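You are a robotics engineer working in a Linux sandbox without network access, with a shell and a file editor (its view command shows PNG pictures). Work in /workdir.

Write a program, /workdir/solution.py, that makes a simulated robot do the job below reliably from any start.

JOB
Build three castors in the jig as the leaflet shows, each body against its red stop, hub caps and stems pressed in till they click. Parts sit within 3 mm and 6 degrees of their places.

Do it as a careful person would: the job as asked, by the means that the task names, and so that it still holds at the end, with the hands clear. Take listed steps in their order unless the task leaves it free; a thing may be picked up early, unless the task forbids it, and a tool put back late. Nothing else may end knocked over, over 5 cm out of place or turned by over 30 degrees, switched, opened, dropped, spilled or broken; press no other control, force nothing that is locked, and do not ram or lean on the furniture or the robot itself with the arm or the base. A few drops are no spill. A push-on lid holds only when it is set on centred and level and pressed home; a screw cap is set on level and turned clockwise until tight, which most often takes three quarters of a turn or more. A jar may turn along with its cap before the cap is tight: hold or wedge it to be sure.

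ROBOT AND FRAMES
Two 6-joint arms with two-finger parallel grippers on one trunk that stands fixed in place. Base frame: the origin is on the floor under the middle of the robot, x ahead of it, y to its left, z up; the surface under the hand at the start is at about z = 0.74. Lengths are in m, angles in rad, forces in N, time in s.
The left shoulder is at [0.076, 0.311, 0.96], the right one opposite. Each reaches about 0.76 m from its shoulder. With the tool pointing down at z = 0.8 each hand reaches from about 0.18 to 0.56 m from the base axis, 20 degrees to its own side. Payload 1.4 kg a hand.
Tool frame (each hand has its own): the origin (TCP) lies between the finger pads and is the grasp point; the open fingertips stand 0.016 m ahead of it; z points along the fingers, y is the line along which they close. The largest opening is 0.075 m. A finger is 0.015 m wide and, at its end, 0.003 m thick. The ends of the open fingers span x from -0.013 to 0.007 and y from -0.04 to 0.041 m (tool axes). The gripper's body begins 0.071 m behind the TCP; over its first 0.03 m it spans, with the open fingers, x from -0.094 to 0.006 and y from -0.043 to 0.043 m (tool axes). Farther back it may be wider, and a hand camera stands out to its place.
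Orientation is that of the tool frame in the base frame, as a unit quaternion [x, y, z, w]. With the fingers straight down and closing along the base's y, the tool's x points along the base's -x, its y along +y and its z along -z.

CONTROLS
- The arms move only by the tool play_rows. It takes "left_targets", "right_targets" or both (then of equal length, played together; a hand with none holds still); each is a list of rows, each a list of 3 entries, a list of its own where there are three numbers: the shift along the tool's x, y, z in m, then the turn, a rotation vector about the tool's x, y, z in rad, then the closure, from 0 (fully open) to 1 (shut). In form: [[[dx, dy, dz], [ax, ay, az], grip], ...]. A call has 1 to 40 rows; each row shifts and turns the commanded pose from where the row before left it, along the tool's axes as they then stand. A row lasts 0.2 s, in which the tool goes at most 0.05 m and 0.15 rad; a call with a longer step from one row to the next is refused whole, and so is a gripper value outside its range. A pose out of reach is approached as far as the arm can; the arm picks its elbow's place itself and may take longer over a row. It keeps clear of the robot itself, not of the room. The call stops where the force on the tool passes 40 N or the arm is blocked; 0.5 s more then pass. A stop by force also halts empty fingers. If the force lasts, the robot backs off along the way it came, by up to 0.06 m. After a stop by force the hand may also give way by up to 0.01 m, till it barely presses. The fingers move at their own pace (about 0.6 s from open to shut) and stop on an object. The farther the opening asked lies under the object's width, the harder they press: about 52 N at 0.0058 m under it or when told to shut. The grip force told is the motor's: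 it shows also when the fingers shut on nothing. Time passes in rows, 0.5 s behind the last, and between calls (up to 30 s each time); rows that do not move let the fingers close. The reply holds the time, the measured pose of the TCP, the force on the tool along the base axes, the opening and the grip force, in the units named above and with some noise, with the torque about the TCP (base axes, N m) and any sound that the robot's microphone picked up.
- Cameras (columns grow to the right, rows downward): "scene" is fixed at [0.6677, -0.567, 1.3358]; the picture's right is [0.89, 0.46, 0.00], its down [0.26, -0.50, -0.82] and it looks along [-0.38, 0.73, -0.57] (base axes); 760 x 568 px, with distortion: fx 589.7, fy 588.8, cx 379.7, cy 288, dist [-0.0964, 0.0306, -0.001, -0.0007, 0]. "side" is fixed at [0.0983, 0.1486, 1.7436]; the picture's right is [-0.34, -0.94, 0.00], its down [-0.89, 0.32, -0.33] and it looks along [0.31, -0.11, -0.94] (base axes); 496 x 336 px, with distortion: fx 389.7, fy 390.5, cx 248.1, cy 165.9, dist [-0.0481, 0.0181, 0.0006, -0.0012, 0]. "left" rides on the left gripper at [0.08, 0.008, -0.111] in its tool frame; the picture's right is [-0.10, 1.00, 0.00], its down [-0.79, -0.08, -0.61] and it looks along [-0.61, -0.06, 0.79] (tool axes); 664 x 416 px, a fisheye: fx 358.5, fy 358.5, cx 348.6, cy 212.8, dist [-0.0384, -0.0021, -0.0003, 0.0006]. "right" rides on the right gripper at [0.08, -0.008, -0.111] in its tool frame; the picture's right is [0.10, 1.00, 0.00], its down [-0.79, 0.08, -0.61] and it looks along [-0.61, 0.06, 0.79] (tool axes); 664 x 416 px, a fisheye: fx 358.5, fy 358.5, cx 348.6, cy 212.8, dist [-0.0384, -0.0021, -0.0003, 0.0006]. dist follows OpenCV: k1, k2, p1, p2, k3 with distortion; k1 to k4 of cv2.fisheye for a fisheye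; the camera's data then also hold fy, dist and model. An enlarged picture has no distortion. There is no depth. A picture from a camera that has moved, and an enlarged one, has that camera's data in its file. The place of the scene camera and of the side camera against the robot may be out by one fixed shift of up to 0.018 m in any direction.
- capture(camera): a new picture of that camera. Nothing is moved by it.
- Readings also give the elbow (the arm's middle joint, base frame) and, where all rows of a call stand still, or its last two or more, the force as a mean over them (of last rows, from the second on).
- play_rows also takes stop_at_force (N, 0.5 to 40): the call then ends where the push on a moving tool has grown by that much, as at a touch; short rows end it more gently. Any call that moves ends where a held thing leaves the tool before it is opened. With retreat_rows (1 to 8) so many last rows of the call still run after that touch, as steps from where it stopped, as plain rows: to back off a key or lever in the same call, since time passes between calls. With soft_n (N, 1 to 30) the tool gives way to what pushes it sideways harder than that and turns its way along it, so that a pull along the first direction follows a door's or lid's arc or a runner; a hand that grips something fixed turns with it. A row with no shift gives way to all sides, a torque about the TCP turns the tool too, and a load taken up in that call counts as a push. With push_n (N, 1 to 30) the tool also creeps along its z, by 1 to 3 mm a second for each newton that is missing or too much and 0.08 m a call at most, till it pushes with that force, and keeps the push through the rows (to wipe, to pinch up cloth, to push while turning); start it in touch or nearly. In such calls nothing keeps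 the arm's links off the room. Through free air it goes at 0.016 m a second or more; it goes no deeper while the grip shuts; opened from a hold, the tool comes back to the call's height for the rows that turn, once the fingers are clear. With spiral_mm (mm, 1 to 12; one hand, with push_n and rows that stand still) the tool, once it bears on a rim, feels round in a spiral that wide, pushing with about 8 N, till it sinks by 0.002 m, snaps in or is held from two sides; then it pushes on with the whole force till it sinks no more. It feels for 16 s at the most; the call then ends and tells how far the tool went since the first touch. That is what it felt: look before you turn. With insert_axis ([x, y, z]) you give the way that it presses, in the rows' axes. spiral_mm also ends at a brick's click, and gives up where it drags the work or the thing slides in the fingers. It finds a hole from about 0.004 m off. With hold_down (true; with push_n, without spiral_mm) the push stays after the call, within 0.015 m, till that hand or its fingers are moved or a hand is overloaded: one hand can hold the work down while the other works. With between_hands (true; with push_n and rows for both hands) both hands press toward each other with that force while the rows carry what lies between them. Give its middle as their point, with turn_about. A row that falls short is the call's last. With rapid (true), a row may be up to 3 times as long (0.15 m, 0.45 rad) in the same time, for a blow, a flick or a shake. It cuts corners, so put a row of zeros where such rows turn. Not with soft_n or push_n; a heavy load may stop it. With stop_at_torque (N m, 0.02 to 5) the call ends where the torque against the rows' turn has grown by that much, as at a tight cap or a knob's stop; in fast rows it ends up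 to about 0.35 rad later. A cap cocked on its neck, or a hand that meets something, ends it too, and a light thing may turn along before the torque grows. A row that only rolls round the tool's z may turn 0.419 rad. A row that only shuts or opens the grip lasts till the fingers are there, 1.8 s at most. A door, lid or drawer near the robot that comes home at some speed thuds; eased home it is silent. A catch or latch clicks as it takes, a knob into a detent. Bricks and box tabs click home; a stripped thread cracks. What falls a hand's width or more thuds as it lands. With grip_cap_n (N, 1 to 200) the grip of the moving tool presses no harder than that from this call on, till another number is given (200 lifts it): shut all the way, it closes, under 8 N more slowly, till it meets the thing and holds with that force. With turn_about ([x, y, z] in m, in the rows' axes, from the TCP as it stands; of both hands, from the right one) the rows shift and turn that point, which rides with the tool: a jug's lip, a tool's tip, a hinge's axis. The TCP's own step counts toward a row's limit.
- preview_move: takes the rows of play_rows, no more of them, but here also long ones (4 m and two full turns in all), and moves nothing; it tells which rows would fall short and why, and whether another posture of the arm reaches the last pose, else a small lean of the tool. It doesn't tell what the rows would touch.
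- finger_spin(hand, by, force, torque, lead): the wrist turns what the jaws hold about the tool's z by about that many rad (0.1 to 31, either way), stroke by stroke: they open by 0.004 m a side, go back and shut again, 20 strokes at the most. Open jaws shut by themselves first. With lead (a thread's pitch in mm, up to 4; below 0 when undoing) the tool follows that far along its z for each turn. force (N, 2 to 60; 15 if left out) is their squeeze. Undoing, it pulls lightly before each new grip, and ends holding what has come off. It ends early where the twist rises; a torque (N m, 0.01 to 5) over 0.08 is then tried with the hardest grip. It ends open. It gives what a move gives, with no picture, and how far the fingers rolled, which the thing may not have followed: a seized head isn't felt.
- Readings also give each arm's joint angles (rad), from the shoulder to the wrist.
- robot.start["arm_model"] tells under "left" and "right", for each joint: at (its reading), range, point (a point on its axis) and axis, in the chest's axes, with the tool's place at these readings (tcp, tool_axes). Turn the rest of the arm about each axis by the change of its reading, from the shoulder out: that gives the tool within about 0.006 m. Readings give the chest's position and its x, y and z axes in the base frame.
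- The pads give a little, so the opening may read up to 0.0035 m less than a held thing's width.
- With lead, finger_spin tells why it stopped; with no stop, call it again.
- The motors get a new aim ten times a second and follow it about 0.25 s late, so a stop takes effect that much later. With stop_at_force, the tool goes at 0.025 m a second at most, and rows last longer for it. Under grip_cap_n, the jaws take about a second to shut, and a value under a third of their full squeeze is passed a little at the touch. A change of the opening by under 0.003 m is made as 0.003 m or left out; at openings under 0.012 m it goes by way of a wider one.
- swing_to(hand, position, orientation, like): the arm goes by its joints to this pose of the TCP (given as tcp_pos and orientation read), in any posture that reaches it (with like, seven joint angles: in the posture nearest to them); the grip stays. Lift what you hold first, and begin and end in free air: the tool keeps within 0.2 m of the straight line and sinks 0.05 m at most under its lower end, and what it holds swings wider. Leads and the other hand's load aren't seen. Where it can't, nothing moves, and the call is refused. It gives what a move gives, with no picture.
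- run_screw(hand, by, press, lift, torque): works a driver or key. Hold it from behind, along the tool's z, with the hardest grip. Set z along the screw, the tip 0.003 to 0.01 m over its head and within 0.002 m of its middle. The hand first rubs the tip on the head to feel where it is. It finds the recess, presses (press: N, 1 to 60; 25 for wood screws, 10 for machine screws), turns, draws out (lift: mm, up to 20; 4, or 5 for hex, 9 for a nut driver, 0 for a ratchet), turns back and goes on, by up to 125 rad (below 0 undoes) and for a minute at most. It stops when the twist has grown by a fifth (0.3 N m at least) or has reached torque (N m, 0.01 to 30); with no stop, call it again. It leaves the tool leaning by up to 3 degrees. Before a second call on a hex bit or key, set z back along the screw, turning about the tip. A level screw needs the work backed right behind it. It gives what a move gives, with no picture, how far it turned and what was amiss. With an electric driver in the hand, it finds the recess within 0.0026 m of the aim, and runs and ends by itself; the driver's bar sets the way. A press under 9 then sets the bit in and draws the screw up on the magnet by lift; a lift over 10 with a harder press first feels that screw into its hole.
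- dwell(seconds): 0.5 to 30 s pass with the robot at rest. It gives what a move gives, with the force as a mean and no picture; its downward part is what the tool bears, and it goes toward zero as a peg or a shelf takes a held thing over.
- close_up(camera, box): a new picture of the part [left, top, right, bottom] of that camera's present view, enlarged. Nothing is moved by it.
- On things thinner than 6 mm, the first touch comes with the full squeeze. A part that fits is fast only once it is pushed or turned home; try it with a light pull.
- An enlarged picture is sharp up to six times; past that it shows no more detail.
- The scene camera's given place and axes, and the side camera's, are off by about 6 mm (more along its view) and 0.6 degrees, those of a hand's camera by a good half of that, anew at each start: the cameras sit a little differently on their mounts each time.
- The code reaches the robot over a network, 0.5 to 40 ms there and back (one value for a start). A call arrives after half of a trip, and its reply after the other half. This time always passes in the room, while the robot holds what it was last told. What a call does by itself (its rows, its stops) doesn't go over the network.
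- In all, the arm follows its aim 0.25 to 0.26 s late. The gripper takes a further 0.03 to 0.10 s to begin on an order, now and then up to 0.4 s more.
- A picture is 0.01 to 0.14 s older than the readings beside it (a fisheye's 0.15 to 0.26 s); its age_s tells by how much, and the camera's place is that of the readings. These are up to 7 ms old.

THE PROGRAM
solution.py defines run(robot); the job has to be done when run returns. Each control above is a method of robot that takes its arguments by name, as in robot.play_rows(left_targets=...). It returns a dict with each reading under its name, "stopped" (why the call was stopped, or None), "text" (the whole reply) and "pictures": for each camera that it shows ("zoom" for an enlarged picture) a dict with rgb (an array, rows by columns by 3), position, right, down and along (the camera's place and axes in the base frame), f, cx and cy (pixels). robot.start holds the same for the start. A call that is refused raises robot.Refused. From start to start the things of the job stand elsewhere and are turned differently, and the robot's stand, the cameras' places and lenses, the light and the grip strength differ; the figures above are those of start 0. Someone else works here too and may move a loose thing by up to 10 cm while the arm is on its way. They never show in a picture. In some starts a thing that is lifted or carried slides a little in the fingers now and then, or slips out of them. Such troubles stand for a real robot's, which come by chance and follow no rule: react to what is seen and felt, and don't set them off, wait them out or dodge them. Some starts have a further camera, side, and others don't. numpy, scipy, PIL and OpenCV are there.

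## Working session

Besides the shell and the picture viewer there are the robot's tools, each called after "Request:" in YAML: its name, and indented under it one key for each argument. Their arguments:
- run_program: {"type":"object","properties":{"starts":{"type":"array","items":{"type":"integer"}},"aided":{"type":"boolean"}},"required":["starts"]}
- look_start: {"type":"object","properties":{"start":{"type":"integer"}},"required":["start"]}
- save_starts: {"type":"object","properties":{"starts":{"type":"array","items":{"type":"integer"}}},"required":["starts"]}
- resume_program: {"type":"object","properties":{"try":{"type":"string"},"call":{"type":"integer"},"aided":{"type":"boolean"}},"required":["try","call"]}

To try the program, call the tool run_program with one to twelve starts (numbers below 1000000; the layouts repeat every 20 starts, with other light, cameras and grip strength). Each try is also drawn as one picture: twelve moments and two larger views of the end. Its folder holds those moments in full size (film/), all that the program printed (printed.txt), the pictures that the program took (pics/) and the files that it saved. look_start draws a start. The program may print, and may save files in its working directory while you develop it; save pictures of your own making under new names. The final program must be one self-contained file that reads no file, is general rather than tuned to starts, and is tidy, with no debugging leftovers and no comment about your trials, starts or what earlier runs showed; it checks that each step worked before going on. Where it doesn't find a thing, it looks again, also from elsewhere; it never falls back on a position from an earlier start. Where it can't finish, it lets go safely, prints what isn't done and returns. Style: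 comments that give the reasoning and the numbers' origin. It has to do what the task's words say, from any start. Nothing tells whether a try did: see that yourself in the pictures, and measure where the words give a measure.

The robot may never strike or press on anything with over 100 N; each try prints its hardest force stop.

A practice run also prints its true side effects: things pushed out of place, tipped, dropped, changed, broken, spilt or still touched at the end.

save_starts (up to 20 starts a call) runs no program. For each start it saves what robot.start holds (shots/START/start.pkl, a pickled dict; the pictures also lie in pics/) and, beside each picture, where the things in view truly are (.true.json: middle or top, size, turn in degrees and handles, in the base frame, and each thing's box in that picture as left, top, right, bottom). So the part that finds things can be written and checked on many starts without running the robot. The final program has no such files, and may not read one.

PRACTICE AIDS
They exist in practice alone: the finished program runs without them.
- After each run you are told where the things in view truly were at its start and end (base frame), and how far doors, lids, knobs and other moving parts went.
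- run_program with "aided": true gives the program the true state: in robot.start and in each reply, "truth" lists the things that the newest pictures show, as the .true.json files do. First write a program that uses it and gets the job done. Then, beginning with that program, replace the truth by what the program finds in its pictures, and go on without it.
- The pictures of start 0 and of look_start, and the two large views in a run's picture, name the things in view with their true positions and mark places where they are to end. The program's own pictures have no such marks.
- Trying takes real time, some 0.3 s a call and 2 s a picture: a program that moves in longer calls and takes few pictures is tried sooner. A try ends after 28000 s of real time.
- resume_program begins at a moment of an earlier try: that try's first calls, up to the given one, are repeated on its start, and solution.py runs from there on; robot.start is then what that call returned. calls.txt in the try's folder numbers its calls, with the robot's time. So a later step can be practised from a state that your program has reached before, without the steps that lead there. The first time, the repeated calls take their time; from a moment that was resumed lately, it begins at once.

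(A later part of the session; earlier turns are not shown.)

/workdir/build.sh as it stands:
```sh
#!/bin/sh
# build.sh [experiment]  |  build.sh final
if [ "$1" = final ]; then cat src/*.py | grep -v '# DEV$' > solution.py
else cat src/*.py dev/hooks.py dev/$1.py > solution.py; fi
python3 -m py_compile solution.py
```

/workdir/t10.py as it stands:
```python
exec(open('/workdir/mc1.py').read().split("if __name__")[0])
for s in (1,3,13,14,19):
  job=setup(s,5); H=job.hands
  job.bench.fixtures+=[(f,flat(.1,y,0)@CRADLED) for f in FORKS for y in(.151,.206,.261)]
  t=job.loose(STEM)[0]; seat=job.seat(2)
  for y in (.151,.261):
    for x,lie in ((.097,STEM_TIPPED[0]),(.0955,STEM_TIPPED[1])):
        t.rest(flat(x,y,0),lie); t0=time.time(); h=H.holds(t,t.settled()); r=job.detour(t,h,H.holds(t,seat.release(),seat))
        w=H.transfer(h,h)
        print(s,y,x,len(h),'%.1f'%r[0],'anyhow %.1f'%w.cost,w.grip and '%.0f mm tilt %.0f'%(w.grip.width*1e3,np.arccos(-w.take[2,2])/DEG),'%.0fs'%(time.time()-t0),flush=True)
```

```bash
cd /workdir; cat src/50_handling.py
```

```text
# ---------------------------------------------------------------- grips

class Grip:
    """The tool's pose in a part's frame, the width between the pads, and how little the grip is liked.

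    A grip that does not `fit` serves only to move or turn a part on the board."""

    def __init__(self, tool, width, cost, fit=True):
        self.tool, self.width, self.cost, self.fit = tool, width * MM, cost, fit


def pinch(tilt, height, beyond=None):
    """The tool's pose with its pads on the z axis, leaning outward (towards x) by tilt degrees.

    The lower corner of the fingertip is `height` mm up, the leading one reaches `beyond` mm past the axis.
    """
    R = rot(-EY * tilt * DEG) @ FINGERS_DOWN
    tips = np.array([(FINGER_FRONT, 0, FINGER[0][0]), (FINGER[0][1], 0, FINGER[0][0])]) @ R.T
    beyond = 6 * np.cos(tilt * DEG) + 4 * abs(np.sin(tilt * DEG)) if beyond is None else beyond
    way = -1 if tilt < 0 else 1
    return pose(R, MM * np.array([way * (beyond - (way * tips[:, 0]).max()), 0, height - tips[:, 2].min()]))


def lean_cost(tilt):
    """A lean of 15 degrees puts the wrist over the fingertips. More lean reaches farther but sees worse;
    an inward lean gets at what lies close to the robot's body."""
    return ((tilt - 15) / 30)**2


def upright_grips(width, height, tilts):
    return [Grip(pinch(tilt, height), width, lean_cost(tilt)) for tilt in tilts]


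def body_grips():
    """By two flat faces of the socket's block, which square it, short of where the body widens.

    The finger's back slopes at 42 degrees, so the less the tool leans, the less of the block it gets."""
    def before(wall, tilt):
        height = max(3, 8 - tilt / 4)
        return pinch(tilt, height, wall - max(3, 0.5 + (BODY_HEIGHT / MM - height) * np.tan((42 - tilt) * DEG)))
    along = [Grip(shift(0, -23 * MM, 0) @ before(-26.1, tilt), 21.8, ((tilt - 26) / 18)**2)
             for tilt in (4, 11, 18, 25, 32, 39)]
    # Across the block's ends a finger is where the stop would be.
    across = [flat(-19 * MM, 0, 0, np.pi / 2) @ before(-22.3, tilt) for tilt in (18, 28, 38)]
    across.append(flat(-19 * MM, -29.5 * MM, 0, -np.pi / 2) @ pinch(0, 3))
    # By the boss and the flat beside it. Leaning steeply, two quarter turns right a body that fell on its back.
    boss = [inv(lie) @ flat(0, 0, 0, lie[2, 2] * way * DEG) @ pinch(tilt, 4, 5) for lie in (UPRIGHT, BODY_FLIPPED)
            for way, tilts in ((249, (0, 20, 40, 46)), (69, (20, 0, -30, -36))) for tilt in tilts]
    return along + [Grip(tool, 42, 1, fit=False) for tool in across] + [Grip(tool, 40, 3, fit=False) for tool in boss]


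def cap_grips():
    """Low on its wall. Two quarter turns right a cap that fell on its top; they take all the lean that the
    hand has over the board, 52 degrees outward and 38 inward."""
    others = [inv(lie) @ pinch(tilt, 3, 6.5) for lie in (UPRIGHT, CAP_FLIPPED) for tilt in (0, 20, 40, 52)]
    others += [inv(CAP_ON_SIDE) @ flat(4.5 * MM, 0, 0, way) @ pinch(tilt, 6)
               for way in (0, np.pi) for tilt in (0, 20, 40)]
    return upright_grips(22, 1.8, [-12, *range(8, 50, 6)]) + [Grip(tool, 22, 3, fit=False) for tool in others]


def stem_grips():
    """By the outer end, 2.5 mm short of the cradle's fork; less deep for a stem that lies on the board."""
    level = pose(rot(-EY * np.pi / 2))
    fitting = [Grip(level @ pinch(tilt, -depth, 10.5), 11, cost + ((tilt - 30) / 20)**2)
               for tilt in range(8, 46, 6) for depth, cost in ((4 + tilt / 9, 0), (3.8, 1.5))]
    # A fallen stem is taken by whichever end is free, and from either side. The pads widen upward,
    # so some of these grips close on the collar.
    others = [shift(0, 0, z * MM) @ level @ flat(0, 0, 0, way) @ pinch(tilt, -3.8, 4)
              for z in (3, 8, 37, 42) for way in (0, np.pi) for tilt in range(-72, 91, 18)]
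    on_collar = [FINGERS[1][0].distance(apply(inv(tool), EZ * COLLAR) + EY * MM) < 4 * MM for tool in others]
    return fitting + [Grip(tool, 11 + 5 * wide, 3 + 2 * wide, fit=False) for tool, wide in zip(others, on_collar)]


# For each part: the room for the open fingers on each side, the squeeze in N, and the grips.
Handling = namedtuple('Handling', 'room squeeze grips')
HANDLING = {
    # Above the lowest 5 mm, which sink into the nest's ring.
    WHEEL: Handling(8 * MM, 30, upright_grips(50, 5, range(-24, 50, 8))),
    BODY: Handling(7 * MM, 60, body_grips()),
    CAP: Handling(9 * MM, 200, cap_grips()),
    # The steep grips near the tip stand a fallen axle up, those across its middle only carry it.
    AXLE: Handling(12 * MM, 30, upright_grips(8, 34, [-16, *range(0, 57, 8)])
                   + [Grip(pinch(tilt, 40, 4.3), 8, 3) for tilt in (58, 62, -52, -56, -60)]
                   + [Grip(pinch(tilt, 22, 5), 8, 1 + abs(abs(tilt) - 96) / 15)
                      for tilt in (96, -96, 84, -84, 110, -110, 122, -72)]),
    STEM: Handling(9 * MM, 200, stem_grips()),
}
RELEASE_ROOM = 5 * MM
LEAST_ROOM = 4 * MM        # for a part that is hemmed in: twice the error with which the hand comes down
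# In the tool's frame: the stem's axis when the fingers' straight edge lies on its shank.
SHANK = np.array([FINGER_FRONT + 5.5, 0, 11]) * MM
# The least bend of the elbow to take a part and to fit one. Nearly stretched, the arm sags unevenly
# and lands 2 mm off; bent by 0.75 rad and more, it lands within 1 mm.
BEND_TO_TAKE, BEND_TO_FIT = 0.4, 0.7
FROM_ABOVE = EZ * 0.05

# How a part is to be moved: by which arm and grip, and the tool's poses where it takes it and lets it go.
Way = namedtuple('Way', 'cost arm grip take leave')
NO_WAY = Way(np.inf, None, None, None, None)


def cheapest(options):
    return min(options, key=lambda option: option[0], default=None)


def spins(shape, T):
    """The turns about its axis that leave a part the same and the pads upright."""
    if shape is BODY:
        return [0.0]
    if abs(T[2, 2]) > 0.7:
        return np.arange(0, 360, 12) * DEG
    return [0.0] if shape is STEM else [0.0, np.pi]


def opening_for(thing, grip):
    return grip.width + 2 * (LEAST_ROOM if thing.hemmed_in else HANDLING[thing.shape].room)


def overlap(thing, tool):
    """How far the fingertips reach below the thing's top."""
    return corners(thing.solids())[:, 2].max() - corners([(FINGERS[1][0], tool)])[:, 2].min()


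class Lost(Trouble):
    """A part has to be looked for anew."""

    def __init__(self, thing, why='is not where it was'):
        super().__init__(f'the {thing.shape.name} {why}')
        self.thing = thing


class Seat:
    """Where a part ends: its pose, the way it goes in and from how far, and its point that must hit."""

    def __init__(self, T, direction, depth, capture, mouth=(0, 0, 0), let_go=0.0, turn=0.0):
        self.T, self.direction, self.depth, self.mouth = T, np.array(direction, float), depth, np.array(mouth, float)
        self.capture, self.let_go = capture, let_go
        self.target = apply(T, self.mouth) - self.direction * depth
        self.turned = T @ flat(0, 0, 0, turn) @ inv(T)
        self.approach = -self.direction * (depth - let_go + 25 * MM)

    def release(self):
        return moved(self.T, -self.direction * self.let_go)

    def seen_in(self, view):
        return self


class Socket(Seat):
    """A stem's seat. It goes with the body, which has half a millimetre of play on its axle and can swing."""

    def __init__(self, body):
        T = body.T @ STEM_IN_BODY
        super().__init__(T, T[:3, 2], STEM_PIN, 1.5 * MM, EZ * STEM_LENGTH)
        # A tip that meets the rim slides downward as the wrist gives, so it had better be high than low.
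        self.target[2] += 0.5 * MM
        self.body, self.approach = body, self.approach + EZ * 12 * MM

    def seen_in(self, view):
        view.add(self.target + np.array(list(itertools.product((0, 0.02), (-0.012, 0.012), (-0.01, 0.01)))))
        if not view.resting(self.body, 0.4 * MM, 1.2 * DEG):
            view.resting(self.body, 1.1 * MM, 6 * DEG)
        return Socket(self.body)


class Hands:
    """Takes parts, carries them and puts them down or in."""

    def __init__(self, bench):
        self.bench, self.working = bench, None
        self.failures = Counter()      # by (arm, grip), so that another try goes about it differently

    # -- planning

    @staticmethod
    def hold_cost(arm, tool, opening, bend, obstacles, approach=FROM_ABOVE):
        """How awkward it is for the open hand to stand there, coming that way; None if it cannot."""
        linkage, a = arm.linkage, arm.solve(tool, 0.1)
        if a is None or linkage.bend(a) < bend:
            return None
        before = [arm.solve(moved(tool, way)) for way in (approach, approach * [1, 1, 0])]
        if any(b is None for b in before):
            return None
        # The commanded pose, which the robot keeps off its body, lies some 5 mm from the true one.
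        off_body = min(linkage.off_body(b) for b in (a, (a + before[0]) / 2, *before))
        if off_body < 6 * MM:
            return None
        hand = [(s, tool @ P) for s, P in hand_solids(opening)]
        if clearance(hand, obstacles, 0.6 * MM) < 0.5 * MM:
            return None
        # What lies under the fingertips is known well; with the hand lifted, what stands beside them tells.
        beside = clearance([(s, moved(T, EZ * 8 * MM)) for s, T in hand], obstacles, 8 * MM)
        if beside < 2 * MM:
            return None
        posture = 0.03 / linkage.room(a)**2 + 0.15 / (linkage.bend(a) - bend + 0.25)**2 + 0.15 * a[5]**2 + 0.5 * a[4]**2
        return 2 * (1 - beside / (8 * MM)) + max(0, 2.75 - off_body / (8 * MM))**2 + posture

    def holds(self, thing, T, seat=None):
        """For each (arm, grip) that can be had on the thing at T, lying there or going into that seat:
        the least cost and the tool's pose."""
        grips, bend, approach, found = HANDLING[thing.shape].grips, BEND_TO_TAKE, FROM_ABOVE, {}
        if seat is not None:
            grips, bend, approach = [grip for grip in grips if grip.fit], BEND_TO_FIT, seat.approach
        for arm in self.bench.arms:
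            obstacles = self.bench.obstacles(arm, but=thing, others=False)
            for grip in grips:
                opening = opening_for(thing, grip) if seat is None else grip.width + 2 * RELEASE_ROOM
                tools = [T @ flat(0, 0, 0, spin) @ grip.tool for spin in spins(thing.shape, T)]
                costs = [(self.hold_cost(arm, tool, opening, bend, obstacles, approach), tool)
                         for tool in tools if tool[2, 2] < -0.3]
                best = cheapest([option for option in costs if option[0] is not None])
                if best is not None:
                    found[arm, grip] = (best[0] + grip.cost / 2 + self.failures[arm, grip], best[1])
        return found

    def transfer(self, start, end):
        """The best Way from one set of holds to another; its cost is infinite if they have none in common."""
        ways = [Way(cost + end[arm, grip][0] + 0.3 * (arm is not self.working), arm, grip, tool, end[arm, grip][1])
                for (arm, grip), (cost, tool) in start.items() if (arm, grip) in end]
        return cheapest(ways) or NO_WAY

    # -- moving

    def park(self, arm):
        self.bench.travel(arm, arm.linkage.drawn_in(12 * DEG))

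    def use(self, arm):
        if self.working not in (None, arm):
            self.park(self.working)
        self.working = arm

    def hover(self, arm, tool, lift, opening=None):
        a = arm.solve(moved(tool, lift))
        if a is None:
            a = arm.solve(tool)
            if a is None:
                raise Trouble('out of reach')
            a = arm.raised(a, lift[2])
        self.bench.travel(arm, a, opening)

    def close_round(self, thing, way, opening):
        """Looks from above, goes down, looks again between the fingers and closes them to this opening.
        Returns the tool's pose in the part's frame that it has aimed at."""
        bench, arm, width = self.bench, way.arm, way.grip.width
        planned, over = inv(thing.settled()) @ way.take, overlap(thing, way.take)
        self.use(arm)
        arm.grip, arm.squeeze = way.grip, HANDLING[thing.shape].squeeze
        self.hover(arm, way.take, EZ * (over + 22 * MM), opening_for(thing, way.grip))
        view = View(bench, arm)
        for other in bench.standing():
            # Someone may have moved a neighbour to where the fingers are going.
            near = other is not thing and other.nest is None and norm(other.middle() - thing.middle()) < 0.15
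            if near and view.shows(other):
                if not view.resting(other, 3 * MM) and not view.enlarged(other).resting(other, 3 * MM):
                    raise Lost(other)
        view.resting(thing, 5 * MM, 8 * DEG)
        fit = view.enlarged(thing).resting(thing, 1.5 * MM)
        if thing.shape is CAP and thing.lie is UPRIGHT:
            # Only its bore tells a cap that lies on its top, and only a close-up shows that.
            flipped = Thing(CAP, thing.place(), CAP_FLIPPED)
            if clearness(view.resting(flipped, 1.5 * MM)) > max(clearness(fit), 0.5):
                thing.rest(flipped.place(), CAP_FLIPPED)
                raise Trouble('the cap lies upside down')
        if not fit:
            raise Lost(thing)
        try:
            above = moved(thing.T @ planned, EZ * (over + 8 * MM))
            arm.follow(arm.line(arm.tool(), above) + arm.line(above, thing.T @ planned), 8 * MM)
            self.settle_round(arm, thing, planned)
            arm.set_opening(width + 5 * MM)
            arm.set_opening(opening)
            note('shut', arm.opening * 1e3, arm.reply[arm.side + '_finger_force'])  # DEV
        except Trouble:
            self.back_out(arm, thing)
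            raise
        return planned

    @staticmethod
    def back_out(arm, thing):
        arm.get_in_step()
        arm.set_opening(opening_for(thing, arm.grip))
        arm.rise(max(overlap(thing, arm.tool()), 0) + 22 * MM)

    def take_hold(self, thing, way):
        arm, planned = way.arm, self.close_round(thing, way, 0)
        if not self.holding(arm):
            self.back_out(arm, thing)
            raise Lost(thing)
        self.bench.fixtures += thing.forks()
        # Of the part's offset from the planned grip, the shut pads leave what lies in their plane.
        arm.grasp = nudge(gap(arm.tool(), thing.T @ planned) * [1, 0, 1, 0, 1, 0]) @ inv(planned)
        arm.held, arm.clearness = thing, 1.0

    def way_to_hold(self, thing, T):
        """The best Way to get the fingers round a part of a castor at T."""
        holds = self.holds(thing, T)
        way = self.transfer(holds, holds)
        if way is NO_WAY:
            raise Trouble(f'the {thing.shape.name} cannot be taken hold of again')
        return way

    def settle_round(self, arm, thing, planned):
        """Corrects the open fingers' place until the pads stand beside the part to a millimetre or two."""
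        for attempt in range(6):
            view = View(self.bench, arm, corners(thing.solids()))
            # If it does not show in the hand's shadow, the look from above stands; the opening will tell.
            if not view.resting(thing, 1.5 * MM, 2 * DEG):
                view.resting(thing, 4 * MM, 5 * DEG)
            pads = apply(arm.tool(), PADS)
            miss = apply(thing.T @ planned, PADS) - pads
            note('pick miss', miss * 1e3, gap(arm.tool(), thing.T @ planned)[3:] / DEG)  # DEV
            if (np.abs(miss) < np.array([1.4, 1.4, 1.0]) * MM * (1 + attempt / 3)).all():
                return
            # A hand that stays well above its place, try as it may, stands on something.
            if norm(miss) > 10 * MM or attempt > 0 and miss[2] < -4 * MM:
                break
            arm.follow(arm.steer(pads, miss + EZ * 6 * MM, miss), 3 * MM)
        raise Trouble(f'the fingers do not get round the {thing.shape.name}')

    def pick(self, thing, way):
        self.take_hold(thing, way)
        thing.hemmed_in = False
        way.arm.rise(25 * MM)

    @staticmethod
    def holding(arm):
        """The pads give by up to 3.5 mm."""
        return -4.5 * MM < arm.opening - arm.grip.width < 1.5 * MM

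    def look_at_held(self, arm, view):
        if not self.holding(arm):
            raise Trouble(f'the {arm.held.shape.name} has left the fingers')
        view.in_hand()

    @staticmethod
    def bringing(arm, tool, T):
        """The pose near `tool` that puts the held part at T; a round part may be turned any way about its axis."""
        if arm.held.shape is not BODY:
            now = tool[:3, :3] @ arm.grasp[:3, :3]
            T = pose(swing(now[:, 2], T[:3, 2]) @ now, T[:3, 3])
        return T @ inv(arm.grasp)

    @staticmethod
    def let_go(arm):
        """Opens where the hand stands and goes up until it is clear of the part; from a castor's side, first back."""
        thing = arm.held
        arm.relax()
        thing.T, arm.held = arm.tool() @ arm.grasp, None
        arm.set_opening(arm.grip.width + 2 * RELEASE_ROOM)
        if thing.shape is STEM and thing.T[2, 3] > 25 * MM:
            arm.glide(moved(arm.tool(), -thing.T[:3, 2] * [1, 1, 0] * 12 * MM))
        arm.rise(overlap(thing, arm.tool()) + 25 * MM)

    def set_down(self, arm, tool, place, lie):
        thing = arm.held
        self.hover(arm, tool, EZ * 25 * MM)
        view = View(self.bench, arm)
        view.add(corners(thing.solids(arm.tool() @ arm.grasp)))
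        self.look_at_held(arm, view)
        tool = self.bringing(arm, tool, place @ lie)
        above = moved(tool, EZ * 10 * MM)
        arm.follow(arm.line(arm.tool(), above) + arm.line(above, moved(tool, -EZ * 2.5 * MM)), 4 * MM, free=False)
        note('set down', (arm.tool()[2, 3] - tool[2, 3]) * 1e3, arm.load(tool[:3, 3]))  # DEV
        self.let_go(arm)
        thing.rest(place, lie)

    # -- fitting

    @staticmethod
    def surroundings(arm, seat):
        """The held part, and the nest under it."""
        nest = [(JIG.rings[int(round(seat.T[1, 3] / PITCH)) + 1], np.eye(4))]
        return corners(arm.held.solids(arm.tool() @ arm.grasp) + nest)

    @staticmethod
    def depth(arm, seat, force=0.0):
        mouth = apply(arm.tool() @ arm.grasp, seat.mouth)
        return (mouth - arm.give(mouth, force * seat.direction) - seat.target) @ seat.direction

    def line_up(self, arm, seat, tool, aside):
        """Brings the held part to 3 mm before its seat. Returns the seat as last seen, and the miss that is left.

        An approach lands within about 0.8 mm, differently each time; it is repeated until one lands well."""
        def entry():
            T = seat.turned @ seat.T
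            return moved(T, seat.target + aside - apply(T, seat.mouth) - seat.direction * 3 * MM)

        def approach(near):
            far = moved(near, -seat.direction * 9 * MM)
            return arm.line(arm.tool(), far) + arm.line(far, near)

        path, usual = approach(self.bringing(arm, tool, entry())), np.zeros(3)
        for attempt in range(12):
            arm.get_in_step()
            arm.follow(path, 4 * MM)
            view = View(self.bench, arm, self.surroundings(arm, seat))
            seat = seat.seen_in(view)
            self.look_at_held(arm, view)
            mouth = apply(arm.tool() @ arm.grasp, seat.mouth)
            ahead = (seat.target - mouth) @ seat.direction
            miss = seat.target + aside - mouth - seat.direction * ahead
            near = self.bringing(arm, arm.tool(), entry())
            askew = norm(gap(arm.tool(), near)[3:])
            note('line up', 'ahead', ahead * 1e3, 'miss', miss * 1e3, 'askew', askew / DEG)  # DEV
            if askew > (1.2 + 0.15 * attempt) * DEG or norm(miss) > 4 * MM:
                path = approach(near)
            elif norm(miss) < seat.capture * (0.45 + 0.04 * attempt) and ahead < 7 * MM:
                return seat, miss
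            else:
                # A miss that comes again and again is allowed for.
                usual += 0.3 * miss * (attempt > 0)
                way = 0.85 * miss + usual + seat.direction * (ahead - 3 * MM)
                path = arm.steer(mouth, way - seat.direction * 8 * MM, way)
        raise Trouble(f'the {arm.held.shape.name} would not line up')

    def enter(self, arm, seat, tool):
        """Gets the part started. What pictures tell worst is the distance, so further tries go round the aim."""
        across = np.linalg.svd(seat.direction[None])[2][1:]
        along = unit(across @ (seat.target - apply(arm.tool(), arm.calibration.mount[:3, 3])) @ across)
        for i, j in ((0, 0), (0, 0), (-1, 0), (1, 0), (0, 1), (0, -1), (-2, 0), (2, 0)):
            aside = 0.8 * MM * (i * along + j * np.cross(seat.direction, along))
            seat, miss = self.line_up(arm, seat, tool, aside)
            mouth, trial = apply(arm.tool() @ arm.grasp, seat.mouth), min(7 * MM, seat.depth + 2 * MM)
            way = 0.4 * miss + seat.direction * (trial - self.depth(arm, seat))
            arm.follow(arm.steer(mouth, way), 1.2 * MM, free=False)
            slack, pushing = arm.aim.copy(), arm.pushing(mouth, seat.direction)
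            for force in (0, 1.5, 3):
                if force:
                    arm.play(np.linspace(arm.aim, slack + force * pushing, 4)[1:])
                note('tried', aside * 1e3, force, self.depth(arm, seat, force) * 1e3, arm.load(seat.target))  # DEV
                if self.depth(arm, seat, force) > min(4.5 * MM, seat.depth - 0.3 * MM):
                    return seat
            arm.relax()
            arm.glide(moved(arm.tool(), -seat.direction * 10 * MM), 4 * MM, free=False)
        raise Trouble(f'the {arm.held.shape.name} would not go in')

    def slide_home(self, arm, seat):
        end = moved(seat.release(), seat.direction * (0 if seat.let_go else 1.5 * MM))
        down = self.bringing(arm, arm.tool(), moved(seat.turned @ end, -seat.direction * 4 * MM))
        home = self.bringing(arm, arm.tool(), end)
        arm.follow(arm.line(arm.tool(), down) + arm.line(down, home), 4 * MM, free=False)
        note('home', (self.depth(arm, seat) - seat.depth) * 1e3, arm.load(seat.target))  # DEV

    def press(self, arm, seat):
        """Pushes ever harder until there is a click (such fits take 5 to 25 N), and eases off again."""
        arm.relax()
        point, clicks = apply(arm.tool(), PADS), arm.clicks
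        stroke = max(seat.depth - self.depth(arm, seat), 0) + 1 * MM
        slack = arm.aim + arm.steer(point, seat.direction * stroke)[0] - arm.angles
        pushing = arm.pushing(point, seat.direction)
        for force in range(3, 34, 3):
            arm.play(np.linspace(arm.aim, slack + force * pushing, 4)[1:])
            note('press', force, arm.load(point), arm.reply[arm.side + '_force'], (apply(arm.tool(), PADS) - point) * 1e3, (self.depth(arm, seat, force) - seat.depth) * 1e3)  # DEV
            if arm.clicks > clicks:
                break
        arm.play(np.linspace(arm.aim, slack, 3 + force // 3)[1:])

    @staticmethod
    def vice(stem, tilt):
        """The tool's pose with one pad behind the red stop and the other's straight edge on the stem's shank."""
        R = rot(-EZ * np.pi / 2) @ rot(-EY * tilt) @ FINGERS_DOWN
        shank, collar = apply(stem.T, np.outer((16 * MM, COLLAR), EZ))
        return pose(R, np.r_[(collar[0] + STOP_BACK) / 2, shank[1:]] - R @ SHANK)

    def clamp(self, stem, bite):
        """Presses a started stem home with the fingers as a vice, between its collar and the back of the stop.

        The jig lies loose and slides at some 10 N, less than a stem takes; the vice puts no load on it."""
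        bench, ways = self.bench, []
        for arm, tilt in itertools.product(bench.arms, np.arange(4, 17, 3) * DEG):
            cost = self.hold_cost(arm, self.vice(stem, tilt), WIDEST, BEND_TO_TAKE, bench.obstacles(arm, stem, False))
            if cost is not None:
                ways.append((cost + (tilt / (8 * DEG) - 1)**2, arm, tilt))
        if not ways:
            raise Trouble('no hand can press the stem')
        _, arm, tilt = cheapest(ways)
        self.use(arm)
        arm.squeeze = 200
        self.hover(arm, moved(self.vice(stem, tilt), -EY * 2 * MM), EZ * 55 * MM, WIDEST)
        if not View(bench, arm).enlarged(stem).resting(stem, 1.5 * MM, 2 * DEG):
            raise Trouble('the stem is not to be seen')
        beside = moved(self.vice(stem, tilt), -EY * 2 * MM)
        above = moved(beside, EZ * 45 * MM)
        try:
            arm.follow(arm.line(arm.tool(), above) + arm.line(above, beside), 6 * MM, free=False)
            self.lay_on_shank(arm, stem, tilt, bite)
            arm.set_opening(STOP_BACK - apply(stem.T, EZ * COLLAR)[0] + 4 * MM, relaxed=False)
            arm.set_opening(0, relaxed=False)
            arm.play([], rest=2)
            note('clamped', arm.opening * 1e3, arm.reply[arm.side + '_finger_force'], arm.clicks)  # DEV
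            # Drawn away from the shank before it opens, the finger cannot swing the body off its stop again.
            arm.follow(arm.steer(apply(arm.tool(), SHANK), -EY * 2.5 * MM), 2 * MM, free=False)
        finally:
            arm.set_opening(WIDEST, relaxed=False)
            arm.follow(arm.steer(apply(arm.tool(), SHANK), -EY * 3 * MM), 2 * MM, free=False)
            arm.rise(55 * MM, 6 * MM)

    def lay_on_shank(self, arm, stem, tilt, bite):
        """Moves the open vice sideways until its finger touches the stem, aiming `bite` beyond that."""
        for _ in range(6):
            view = View(self.bench, arm, corners(stem.solids() + [(FINGERS[1][0], arm.tool())]))
            view.resting(stem, 1.2 * MM, 1.5 * DEG)
            edge = apply(arm.tool(), SHANK)
            miss = apply(self.vice(stem, tilt), SHANK) - edge
            note('vice miss', miss * 1e3, gap(arm.tool(), self.vice(stem, tilt))[3:] / DEG)  # DEV
            if miss[1] < 0.4 * MM and abs(miss[0]) < 4 * MM and abs(miss[2]) < 3 * MM:
                return
            arm.follow(arm.steer(edge, miss + np.array([0, -2.5, 6]) * MM, miss + EY * bite), 2 * MM, free=False)

    def square_up(self, stem, home):
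        """Swings a body onto its stop: the fingers close loosely round the stem's end where that ought to be."""
        slack = 0.8 * MM
        way = self.way_to_hold(stem, moved(home, -EY * slack))
        self.close_round(stem, way, way.grip.width + 2 * slack)
        self.back_out(way.arm, stem)
```

```bash
cd /workdir; cat mc1.py; cat src/45_finding.py; cat chk.sh
```

```text
exec(open('/workdir/plan3.py').read().split("if __name__")[0])
def setup(s,step):
    job=world(s)
    for k,(sh,_) in enumerate(STEPS[:step+1]):
        for nest in (0,1,2)[:2 if k==step else 3]:
            t=job.loose(sh)[0]; seat=job.seat(nest)
            t.rest(seat.T@inv(IN_SOCKET),IN_SOCKET) if sh is STEM else t.rest(seat.T,UPRIGHT); t.nest=nest; job.castors[nest].append(t)
    return job
if __name__=='__main__':
  s=int(sys.argv[1]); job=setup(s,5); H=job.hands
  forks=[(f,flat(.099,y,0)@CRADLED) for f in FORKS for y in(.151,.206,.261)]
  job.bench.fixtures+=forks
  t=job.loose(STEM)[0]; rng=np.random.default_rng(0)
  level = pose(rot(-EY * np.pi / 2))
  base=HANDLING[STEM]
  more=[Grip(shift(0, 0, z * MM) @ level @ flat(0, 0, 0, way) @ pinch(tilt, -3.8, 4), width, 3, fit=False) for z, width in ((3, 11), (42, 10)) for way in (0, np.pi) for tilt in range(-36, 55, 18)]
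  var={'now':base,'r4':base._replace(room=4*MM),'r4+':Handling(4*MM,200,base.grips+more),'r3+':Handling(3*MM,200,base.grips+more),'r9+':Handling(9*MM,200,base.grips+more)}
  cases=[flat(.130,.229,0,148*DEG)]
  while len(cases)<40:
    T=flat(rng.uniform(.07,.16),rng.uniform(.13,.29),0,rng.uniform(-np.pi,np.pi))@shift(-.023,0,0)
    if clearance(t.solids(T@STEM_LYING),forks,1*MM)>=0.2*MM: cases.append(T)
  res=[]
  for T in cases:
    t.rest(T,STEM_LYING); r=[]
    for k,v in var.items():
        HANDLING[STEM]=v; r.append(len(H.holds(t,t.settled())))
    res.append(r)
    if min(r)==0: print((t.middle()[:2]*1e3).round(),round(heading(T[:3,0])/DEG),r,flush=True)
  print(list(var),(np.array(res)>0).mean(0))

# ---------------------------------------------------------------- finding parts

CELL, TILE = 2.5 * MM, 24      # the search steps by a cell; a tile of cells shares one outline
SEARCHED = (-230 * MM, 240 * MM, -420 * MM, 360 * MM)     # up to the leaflet, and a strip of table round the board
ALL_ROUND = np.arange(0, 360, 6) * DEG
# The ways in which each part may rest and be turned, the usual ones first.
LIES = {AXLE: [(UPRIGHT, [0.0]), (AXLE_LYING, ALL_ROUND)],
        WHEEL: [(UPRIGHT, [0.0])],
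        BODY: [(UPRIGHT, [0.0]), (UPRIGHT, ALL_ROUND), (BODY_FLIPPED, ALL_ROUND), (BODY_ON_SIDE, ALL_ROUND)],
        CAP: [(UPRIGHT, [0.0]), (CAP_ON_SIDE, ALL_ROUND)],
        STEM: [(CRADLED, [0.0]), (STEM_LYING, ALL_ROUND)] + [(lie, [0.0]) for lie in STEM_TIPPED]}


def bare_logarithm(view):
    """The view's log colours, with NaN where the hand or a known thing is in the way."""
    picture = view.pictures[0]
    mask = np.zeros(picture.rgb.shape[:2], np.uint8)
    for solid, T in view.cover():
        cv2.fillConvexPoly(mask, cv2.convexHull(picture.project(apply(T, solid.points)).astype(np.int32)), 1)
    log = cv2.GaussianBlur(np.log(picture.rgb + 10), (0, 0), 0.8)
    log[cv2.dilate(mask, np.ones((7, 7))) > 0] = np.nan
    return log


def outline_scores(view, log, shape, T, offsets):
    """For the shape at T, shifted by each offset: how much of its outline is in sight, and how well that shows."""
    picture, seen = view.pictures[0], inv(view.camera) @ T
    P, u, normal, kind, group = visible_edges(picture, shape, seen, [], border=-150)
    if len(P) < 12:
        return 0.0, 0.0
    few = np.linspace(0, len(P) - 1, min(len(P), 36)).astype(int)
    C, u, normal, kind, group = apply(seen, P[few]), u[few], normal[few], kind[few], group[few]
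    slopes = np.stack([(picture.project(C + MM * axis) - u) / MM for axis in view.camera[:3, :3]])
    pixels = (u + (offsets @ slopes.reshape(3, -1)).reshape(len(offsets), -1, 2)).astype(np.float32)
    inside, outside = (cv2.remap(log, pixels + np.float32(side * normal), None, cv2.INTER_NEAREST,
                                 borderValue=[np.nan] * 3) for side in (-2, 2))
    step = inside - outside
    merit = np.where(kind == ANY, np.abs(step).max(2), np.einsum('nkc,kc->nk', step, EDGE_WEIGHTS[kind]))
    merit = np.tanh(1.5 * np.maximum(merit / EDGE_STEP[kind] - 0.2, 0))
    # Steel and rubber are grey: log red over blue is under 0.3 on them, 0.5 on the board and over 1 on cloth.
    tints = [np.abs(side[..., 0] - side[..., 2]) for side in (inside, outside)]
    merit *= np.where(kind == ANY, np.clip(2 - np.maximum(tints[0], tints[1] - 0.5) / 0.3, 0, 1), 1)
    sight, merit = np.isfinite(merit), np.nan_to_num(merit)
    # Any straight edge looks like a shank, so the ends have to show as well.
    shares = [(merit[:, part].sum(1) + 0.2) / (sight[:, part].sum(1) + 1)
              for part in (group == 0, group > 0) if part.any()]
    return sight.mean(1), sight.mean(1) * np.prod(shares, 0)**(1 / len(shares))


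def likely_places(views, shape, lie, yaws, area):
    """(score, place) for the shape, the likeliest first, by how well its outline shows in all the views together."""
    x0, x1, y0, y1 = area
    grid = ground_grid(x0, x1, y0, y1, CELL, 0.0)
    grid[..., 2] = ground(grid)
    centring = shift(*-corners([(s, lie) for s in shape.solids]).mean(0)[:2], 0)
    tiles = [np.s_[i:i + TILE, j:j + TILE]
             for i in range(0, grid.shape[0], TILE) for j in range(0, grid.shape[1], TILE)]
    # Beyond 0.42 m a pixel is more than a millimetre, and thin parts fade.
    near = [(view, bare_logarithm(view), [(tile, grid[tile].mean((0, 1))) for tile in tiles]) for view in views]
    near = [(view, log, [(tile, c) for tile, c in centres if norm(c - view.camera[:3, 3]) < 0.42
                         and view.pictures[0].shows(apply(inv(view.camera), c), -30)]) for view, log, centres in near]
    scores = []
    for yaw in yaws:
        sums = np.zeros((2, *grid.shape[:2]))
        for view, log, centres in near:
            own = np.zeros_like(sums)
            for tile, c in centres:
                offsets = (grid[tile] - c).reshape(-1, 3)
                found = outline_scores(view, log, shape, flat(*c, yaw) @ centring @ lie, offsets)
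                for layer, values in zip(own, found):
                    layer[tile].flat = values * (0.3 / norm(c - view.camera[:3, 3]))**2
            # The views agree only to a cell or so.
            sums += [cv2.dilate(layer, np.ones((3, 3))) for layer in own]
        # Clutter fits any outline a little, wherever it is laid; a part stands out from its surroundings.
        score = sums[1] / (sums[0] + 0.3)
        scores.append(score - 0.7 * cv2.blur(score, (13, 13)))
    scores = np.array(scores)
    best = scores.max(0)
    return [(best[i, j], flat(*grid[i, j], yaws[scores[:, i, j].argmax()]) @ centring)
            for i, j in peaks(best, 10, 7) if best[i, j] > 0.2]


def candidates(bench, views, shape, lie, yaws, area):
    """(clearness, thing) for what may be such a part and is not yet known, the clearest first."""
    found = []
    for score, place in likely_places(views, shape, lie, yaws, area):
        thing = Thing(shape, place, lie)
        if bench.vacant(thing.middle()):
            ranges = [norm(view.camera[:3, 3] - place[:3, 3]) for view in views]
            fits = [views[i].resting(thing, 2.5 * MM) for i in np.argsort(ranges)[::-1] if ranges[i] < 0.45]
            found.append((score, clearness(*fits), thing))
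            note('candidate', shape.name, score, clearness(*fits), thing.T[:3, 3].round(3) * 1e3, heading(thing.place()[:3, 0]) / DEG)  # DEV
    return [(clear, thing) for score, clear, thing in sorted(found, key=lambda f: -f[0] * f[1]) if clear > 0.3]
#!/bin/sh
for d in runs/$1_*; do echo "== $d: $(cat $d/printed.txt | head -3) snaps: $(grep -i -c 'snap' $d/log.txt) off: $(grep 'off stop' $d/log.txt | tr -d '[]' | awk '{printf "%s ",$6}')"; grep 'TROUBLE' $d/log.txt | cut -c1-110; done
```

```bash
cd /workdir; sed -i '1s/.*/exec(open("\/workdir\/mc1.py").read().rsplit("if __name__",1)[0])/' t10.py; ./build.sh x0; timeout 500 python3 t10.py 2>&1 | tail -30; grep -n 'TROUBLE\|ways stem\|DONE' runs/048_start141/log.txt | tail -20 | cut -c1-140
```

```text
1 0.151 0.097 10 inf anyhow 3.5 11 mm tilt 37 8s
1 0.151 0.0955 9 7.6 anyhow 3.5 11 mm tilt 45 9s
1 0.261 0.097 10 inf anyhow 3.5 11 mm tilt 55 8s
1 0.261 0.0955 8 7.6 anyhow 3.5 11 mm tilt 46 8s
3 0.151 0.097 19 8.6 anyhow 1.1 11 mm tilt 3 7s
3 0.151 0.0955 11 8.5 anyhow 3.5 11 mm tilt 45 7s
3 0.261 0.097 16 9.2 anyhow 1.5 11 mm tilt 9 7s
3 0.261 0.0955 11 8.5 anyhow 3.5 11 mm tilt 46 7s
13 0.151 0.097 19 8.0 anyhow 1.1 11 mm tilt 3 7s
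13 0.151 0.0955 12 8.3 anyhow 3.5 11 mm tilt 45 8s
13 0.261 0.097 20 8.1 anyhow 1.2 11 mm tilt 3 7s
13 0.261 0.0955 11 8.3 anyhow 3.5 11 mm tilt 46 8s
14 0.151 0.097 25 6.6 anyhow 0.7 11 mm tilt 3 9s
14 0.151 0.0955 22 8.2 anyhow 3.5 11 mm tilt 13 10s
14 0.261 0.097 34 6.5 anyhow 0.5 11 mm tilt 3 9s
14 0.261 0.0955 27 8.4 anyhow 3.5 11 mm tilt 13 9s
19 0.151 0.097 17 9.5 anyhow 1.3 11 mm tilt 9 5s
19 0.151 0.0955 13 8.5 anyhow 3.5 11 mm tilt 29 6s
19 0.261 0.097 12 inf anyhow 2.7 11 mm tilt 9 5s
19 0.261 0.0955 12 8.6 anyhow 3.5 11 mm tilt 50 6s
628:254 DONE body 0 490.20
687:282 DONE body 1 535.20
780:324 DONE body 2 609.10
820:348 DONE wheel 0 648.00
849:370 DONE wheel 1 684.30
890:396 DONE wheel 2 722.60
934:425 DONE cap 0 763.10
988:460 DONE cap 1 813.00
1041:495 DONE cap 2 866.80
1042:495 ways stem 0 1.03 left 3
1055:504 TROUBLE Stopped('stopped in row 5 (left hand): the held thing left the tool; the commanded pose is now the measured one')
1229:520 ways stem 0 1.08 left 3
1283:564 DONE stem 0 986.80
1284:564 ways stem 1 1.03 left 2
1355:616 DONE stem 1 1070.90
1356:616 ways stem 2 inf None 1
1367:619 TROUBLE Lost('the stem is not where it was')
1632:634 ways stem 2 inf None 1
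1633:634 ways stem 2 inf None 1
1634:634 TROUBLE Lost('the stem cannot be brought to the nest')
```

```bash
cd /workdir; ./build.sh x0; echo "RESUME=('/workdir/runs/048_start141',504)" >> solution.py; sed -n 500,508p runs/048_start141/calls.txt | cut -c1-160; cat dev/hooks.py | head -120
```

```text
500 873.8 s close_up
501 875.0 s play_rows
502 876.1 s play_rows
503 878.1 s play_rows
504 879.9 s play_rows
505 880.6 s swing_to
506 882.8 s play_rows
507 885.7 s play_rows
508 885.8 s capture

import pickle, time, traceback, os
np.set_printoptions(suppress=True, linewidth=200, precision=2)
LOG=[]; REC=[]; NPIC=[0]; OUT=os.environ.get('NOTE_DIR','.')
def say(*a):
    LOG.append('%3d '%len(REC)+' '.join(('%.2f'%x if isinstance(x,(float,np.floating)) else str(x)) for x in a))
def note(what,*a):
    if a and isinstance(a[0],View):
        view,fit=a[:2]; pic=fit.pictures[-1]; NPIC[0]+=1; name='o%03d_%s'%(NPIC[0],fit.shape.name)
        d=gap(fit.guess,fit.T)
        say('  ',what,name,'n',fit.count,'share',fit.share,'moved',d[:3]*1e3,d[3:]/DEG,*a[2:])
        FITS.append(dict(name=name,what=what,pics=[p.index for p in fit.pictures],guess=fit.guess,root=fit.root,T=fit.T,camera=view.camera,share=fit.share,
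                         cover=[(SOLIDS.index(s) if s in SOLIDS else -1,T) for s,T in fit.cover]))
    else: say(what,*a)
FITS=[]; RESUME=None
SOLIDS=[s for sh in (JIG,WHEEL,BODY,AXLE,CAP,STEM) for s in sh.solids]+JIG.rings+FINGERS[-1]+FINGERS[1]+PALM+JIG.walls+[SLAB]
_pi=Picture.__init__
def _init(self,data):
    _pi(self,data); self.index=data.get('index')
Picture.__init__=_init
class Recorder:
    def __init__(self,robot): self._r=robot; self.start=robot.start; self.Refused=robot.Refused
    def __getattr__(self,name):
        def call(**kw):
            r=getattr(self._r,name)(**kw)
            for p in (r.get('pictures') or {}).values(): p['index']=len(REC)+1
            q={k:v for k,v in r.items() if k not in('pictures',)}
            q['pictures']={c:{k:v for k,v in p.items() if k!='rgb'} for c,p in (r.get('pictures') or {}).items()}
            REC.append((name,kw,q))
            if r.get('stopped'): say('STOPPED',r['stopped'])
            for line in r['text'].split('\n'):
                if ':' not in line or 'out of reach' in line or not line.startswith(('left','right','time','chest')):
                    if name not in('capture','close_up') and line.strip(): say('TEXT',line[:200])
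            return r
        return call
def finish(robot):
    open(OUT+'/log.txt','w').write('\n'.join(LOG)+'\n')
    pickle.dump(dict(start=robot.start,rec=REC,fits=FITS),open(OUT+'/rec.pkl','wb'))
def wrapped(main):
    def run(robot):
        r=Recorder(Replay(*RESUME,robot) if RESUME else robot); t0=time.process_time()
        try: main(r)
        except Exception:
            say(traceback.format_exc()); print(traceback.format_exc()[-900:])
        say('cpu',time.process_time()-t0); finish(r)
    return run
class Reached(BaseException): pass
class Replay:
    """Serves the first calls from an earlier try's record, then hands over to the live robot."""
    def __init__(self,folder,upto=None,live=None,stop=False):
        import glob,json
        d=pickle.load(open(folder+'/rec.pkl','rb')); self.start=d['start']; self.rec=d['rec'][:upto]; self.i=0; self.live=live; self.stop=stop
        self.Refused=live.Refused if live is not None else RuntimeError
        self.files=iter(d.get('files') or sorted((f for f in glob.glob(folder+'/pics/*.png') if not f.split('/')[-1].startswith('000')),key=lambda f:int(f.split('/')[-1].split('_')[0])))
    def __getattr__(self,name):
        def call(**kw):
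            if self.i>=len(self.rec):
                if self.live is None: raise Reached()
                return getattr(self.live,name)(**kw)
            n,k,q=self.rec[self.i]; self.i+=1
            assert n==name,('replay',self.i,n,name)
            q=dict(q); q['pictures']={c:dict(p,file=f,rgb=cv2.imread(f)[:,:,::-1].copy()) for (c,p),f in zip(q['pictures'].items(),self.files)}
            return q
        return call
```

Request:
resume_program:
  try: "048_start141"
  call: 504

```text
start 141: the program ran to its end; ended at 1291 s after 221 calls; force stops 0; side effects: none; picture: runs/049_start141/film.png
truly, at the start (base frame, m): castor axle middle [0.319, 0.018, 0.78], turned 30.0 degrees; castor wheel middle [0.35, 0.415, 0.757], turned -90.0 degrees; castor wheel middle [0.331, 0.26, 0.757], turned -40.0 degrees; castor body middle [0.36, -0.062, 0.758], turned -90.0 degrees; castor axle middle [0.323, -0.185, 0.772], turned 119.0 degrees; castor wheel middle [0.43, 0.415, 0.757], turned -90.0 degrees; castor wheel middle [0.43, 0.335, 0.757], turned -90.0 degrees; castor body middle [0.45, -0.062, 0.758], turned -90.0 degrees; castor axle middle [0.547, -0.214, 0.747], turned -178.0 degrees; castor wheel middle [0.522, 0.445, 0.757], turned -118.0 degrees; castor wheel middle [0.51, 0.335, 0.757], turned -90.0 degrees; castor body middle [0.54, -0.062, 0.758], turned -90.0 degrees; hub cap middle [0.6, 0.19, 0.755], turned -90.0 degrees; castor stem middle [0.592, 0.406, 0.766], turned -90.0 degrees; hub cap middle [0.6, 0.13, 0.755], turned -90.0 degrees; castor stem middle [0.592, 0.351, 0.766], turned -90.0 degrees
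truly, at the end (base frame, m): castor axle middle [0.47, 0.055, 0.79], turned 55.0 degrees; castor wheel middle [0.47, 0.235, 0.77], turned -173.0 degrees; castor wheel middle [0.47, 0.146, 0.806], turned -51.0 degrees; castor body middle [0.46, 0.048, 0.788], turned -90.0 degrees; castor axle middle [0.47, 0.145, 0.79], turned 156.0 degrees; castor wheel middle [0.47, 0.055, 0.77], turned -163.0 degrees; castor wheel middle [0.47, 0.145, 0.77], turned -161.0 degrees; castor body middle [0.46, 0.138, 0.788], turned -90.0 degrees; castor wheel middle [0.47, 0.236, 0.805], turned -154.0 degrees; castor wheel middle [0.47, 0.055, 0.805], turned -112.0 degrees; castor body middle [0.46, 0.229, 0.788], turned -90.0 degrees; hub cap middle [0.47, 0.055, 0.821], turned -67.0 degrees; castor stem middle [0.427, 0.122, 0.788], turned -90.0 degrees; hub cap middle [0.47, 0.145, 0.821], turned -53.0 degrees; castor stem middle [0.427, 0.032, 0.788], turned -90.0 degrees; hub cap middle [0.47, 0.235, 0.821], turned -29.0 degrees
```

```bash
cd /workdir; grep -n 'TROUBLE\|ways stem\|DONE stem\|dislodge\|detour\|off stop\|snap' runs/049_start141/log.txt | tail -24 | cut -c1-150; cat runs/049_start141/printed.txt
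```

```text
422:101 detour 9.61 right [  77.16 -328.21    1.68] [-106.79  -25.78    0.  ] -120.00 False
925:419 TEXT heard: snap
979:454 TEXT heard: snap
1032:489 TEXT heard: snap
1042:495 ways stem 0 1.03 left 3
1055:504 TROUBLE Stopped('stopped in row 5 (left hand): the held thing left the tool; the commanded pose is now the measured one')
1296:525 ways stem 0 1.08 left 3
1371:574 TEXT heard: snap
1373:579 DONE stem 0 1036.40
1374:579 ways stem 1 1.03 left 2
1427:619 TEXT heard: snap
1429:624 DONE stem 1 1112.60
1430:624 ways stem 2 inf None 1
1431:624 dislodge 7 False
1453:642 TROUBLE Lost('the stem is not where it was')
1592:651 ways stem 2 1.58 left 1
1635:686 TEXT heard: snap
1637:691 DONE stem 2 1248.10
1641:694 off stop 0.74 [-0.07  0.27  0.28] -0.51
1645:697 off stop 0.79 [-0.22  1.85  0.05] -1.79
1657:709 off stop 0.73 [ 0.17  0.06 -0.1 ] 0.42
1661:712 off stop 0.72 [ 0.11  1.69 -0.27] -1.78
1673:724 off stop 0.71 [ 0.26  0.27 -0.17] 0.38
```

View /workdir/runs/049_start141/film.png

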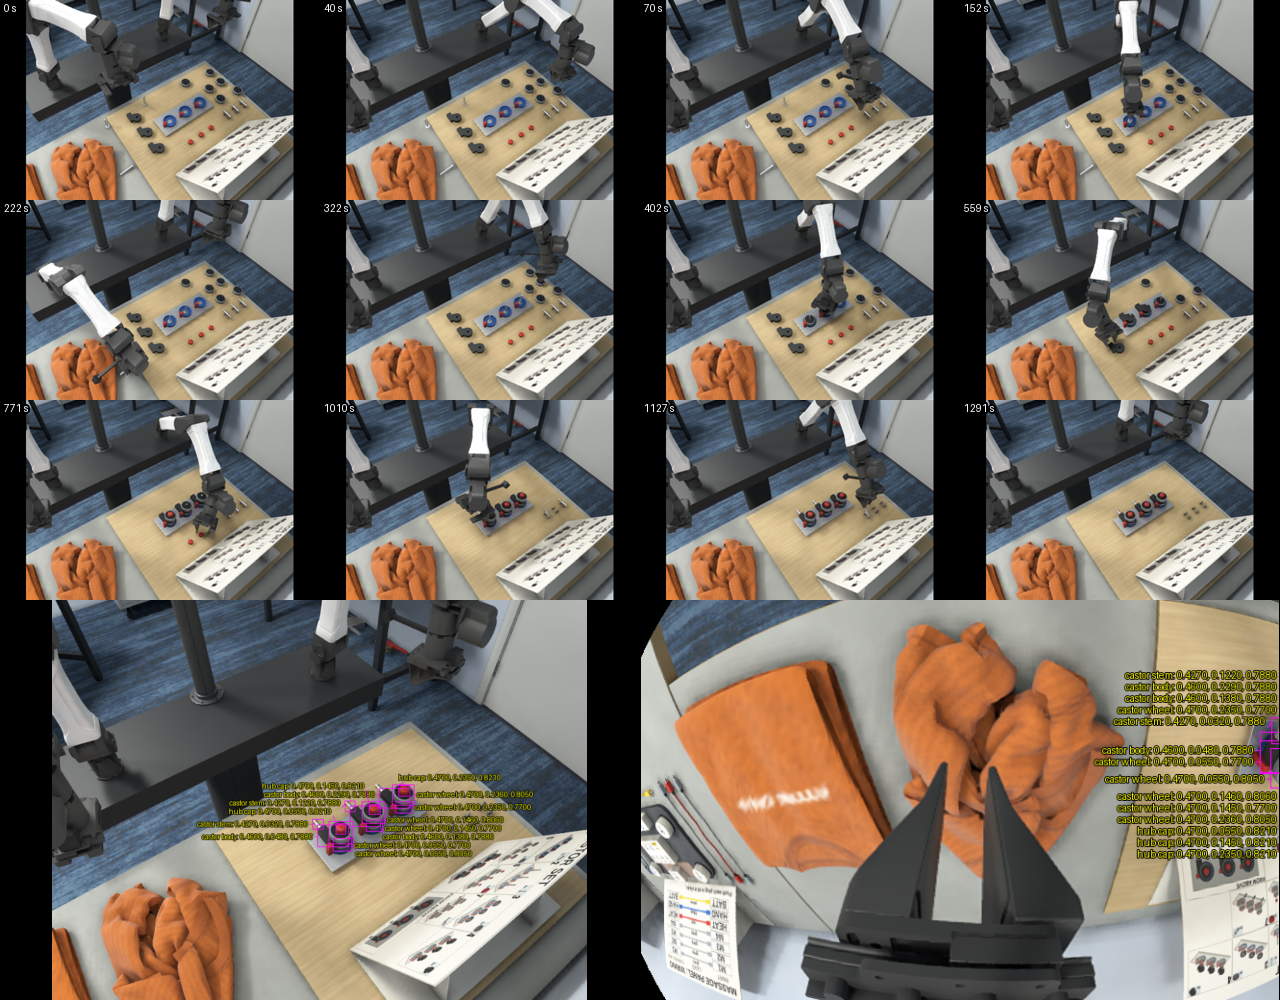

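```bash
cd /workdir; cat rp.py; cat t2.py | head -20; grep -n 'TROUBLE\|ways cap\|DONE cap\|dislodge\|detour\|candidate cap' runs/048_start147/log.txt | tail -24 | cut -c1-150
```

```text
"""rp.py run call : replays offline, leaves JOB"""
import glob,sys
for _f in sorted(glob.glob('/workdir/src/*.py'))+['/workdir/dev/hooks.py']: exec(compile(open(_f).read(),_f,'exec'))
def replay(run,call):
    global JOB
    r=Recorder(Replay('/workdir/'+run,call)); JOB=Job(r)
    try: JOB.build()
    except Reached: pass
    return JOB
exec(open('/workdir/rp.py').read())
class Stop(BaseException): pass
old=Job.choose
def choose(self,shape,nest):
    if len(REC)>=517: raise Stop()
    return old(self,shape,nest)
Job.choose=choose
try: replay('runs/043_start113',518)
except Stop: pass
t=JOB.loose(STEM)[0]; H=JOB.hands
print(t.T, t.lie is STEM_LYING, heading(t.T[:3,2])/DEG)
for s,T in JOB.bench.fixtures[-6:]: print(apply(T,s.middle)*1e3)
print(len(H.holds(t,t.settled())))
pickle.dump(dict(T=t.T,forks=[T for s,T in JOB.bench.fixtures[-6:]],chest=[a.calibration.chest for a in JOB.arms]),open('tmp/c113.pkl','wb'))
base=HANDLING[STEM]; level = pose(rot(-EY * np.pi / 2))
more=[Grip(shift(0, 0, z * MM) @ level @ flat(0, 0, 0, way) @ pinch(tilt, -3.8, 4), width, 3, fit=False) for z, width in ((3, 11), (42, 10)) for way in (0, np.pi) for tilt in range(-36, 55, 18)]
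var={'now':base,'r4':base._replace(room=4*MM),'r4+':Handling(4*MM,200,base.grips+more),'r3+':Handling(3*MM,200,base.grips+more),'r9+':Handling(9*MM,200,base.grips+more)}
for k,v in var.items():
    HANDLING[STEM]=v; h=H.holds(t,t.settled()); seat=JOB.seat(2)
    print(k,len(h),sorted(round(c[0],1) for c in h.values()), JOB.detour(t,h,H.holds(t,seat.release(),seat))[0])
102: 40 candidate cap 0.68 0.84 [131.  45.  -1.] -0.04
109: 40 candidate cap 0.53 0.51 [140. -28.  -5.] -0.54
115: 40 candidate cap 0.44 0.72 [140. -88.  -4.] -0.38
162: 45 candidate cap 0.50 0.65 [131. -18.  10.] 165.26
169: 45 candidate cap 0.28 0.29 [  15. -136.   20.] -27.17
175: 45 candidate cap 0.24 0.23 [129. -95.   9.] 10.99
180: 45 candidate cap 0.22 0.29 [ -98. -408.    2.] -36.00
901:142 detour 8.78 left [-144.58 -326.98    0.08] [-115.     26.42    0.  ] -90.00 False
1267:404 ways cap 0 0.37 left 3
1306:430 DONE cap 0 823.90
1307:430 ways cap 1 0.48 left 2
1362:467 DONE cap 1 876.10
1363:467 ways cap 2 inf None 1
1364:467 ways cap 2 inf None 1
1365:467 TROUBLE Lost('the cap cannot be brought to the nest')
1370:471 candidate cap 0.69 0.92 [129. -13.  -1.] 0.05
1371:471 ways cap 2 0.52 left 1
1414:501 DONE cap 2 941.30
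```

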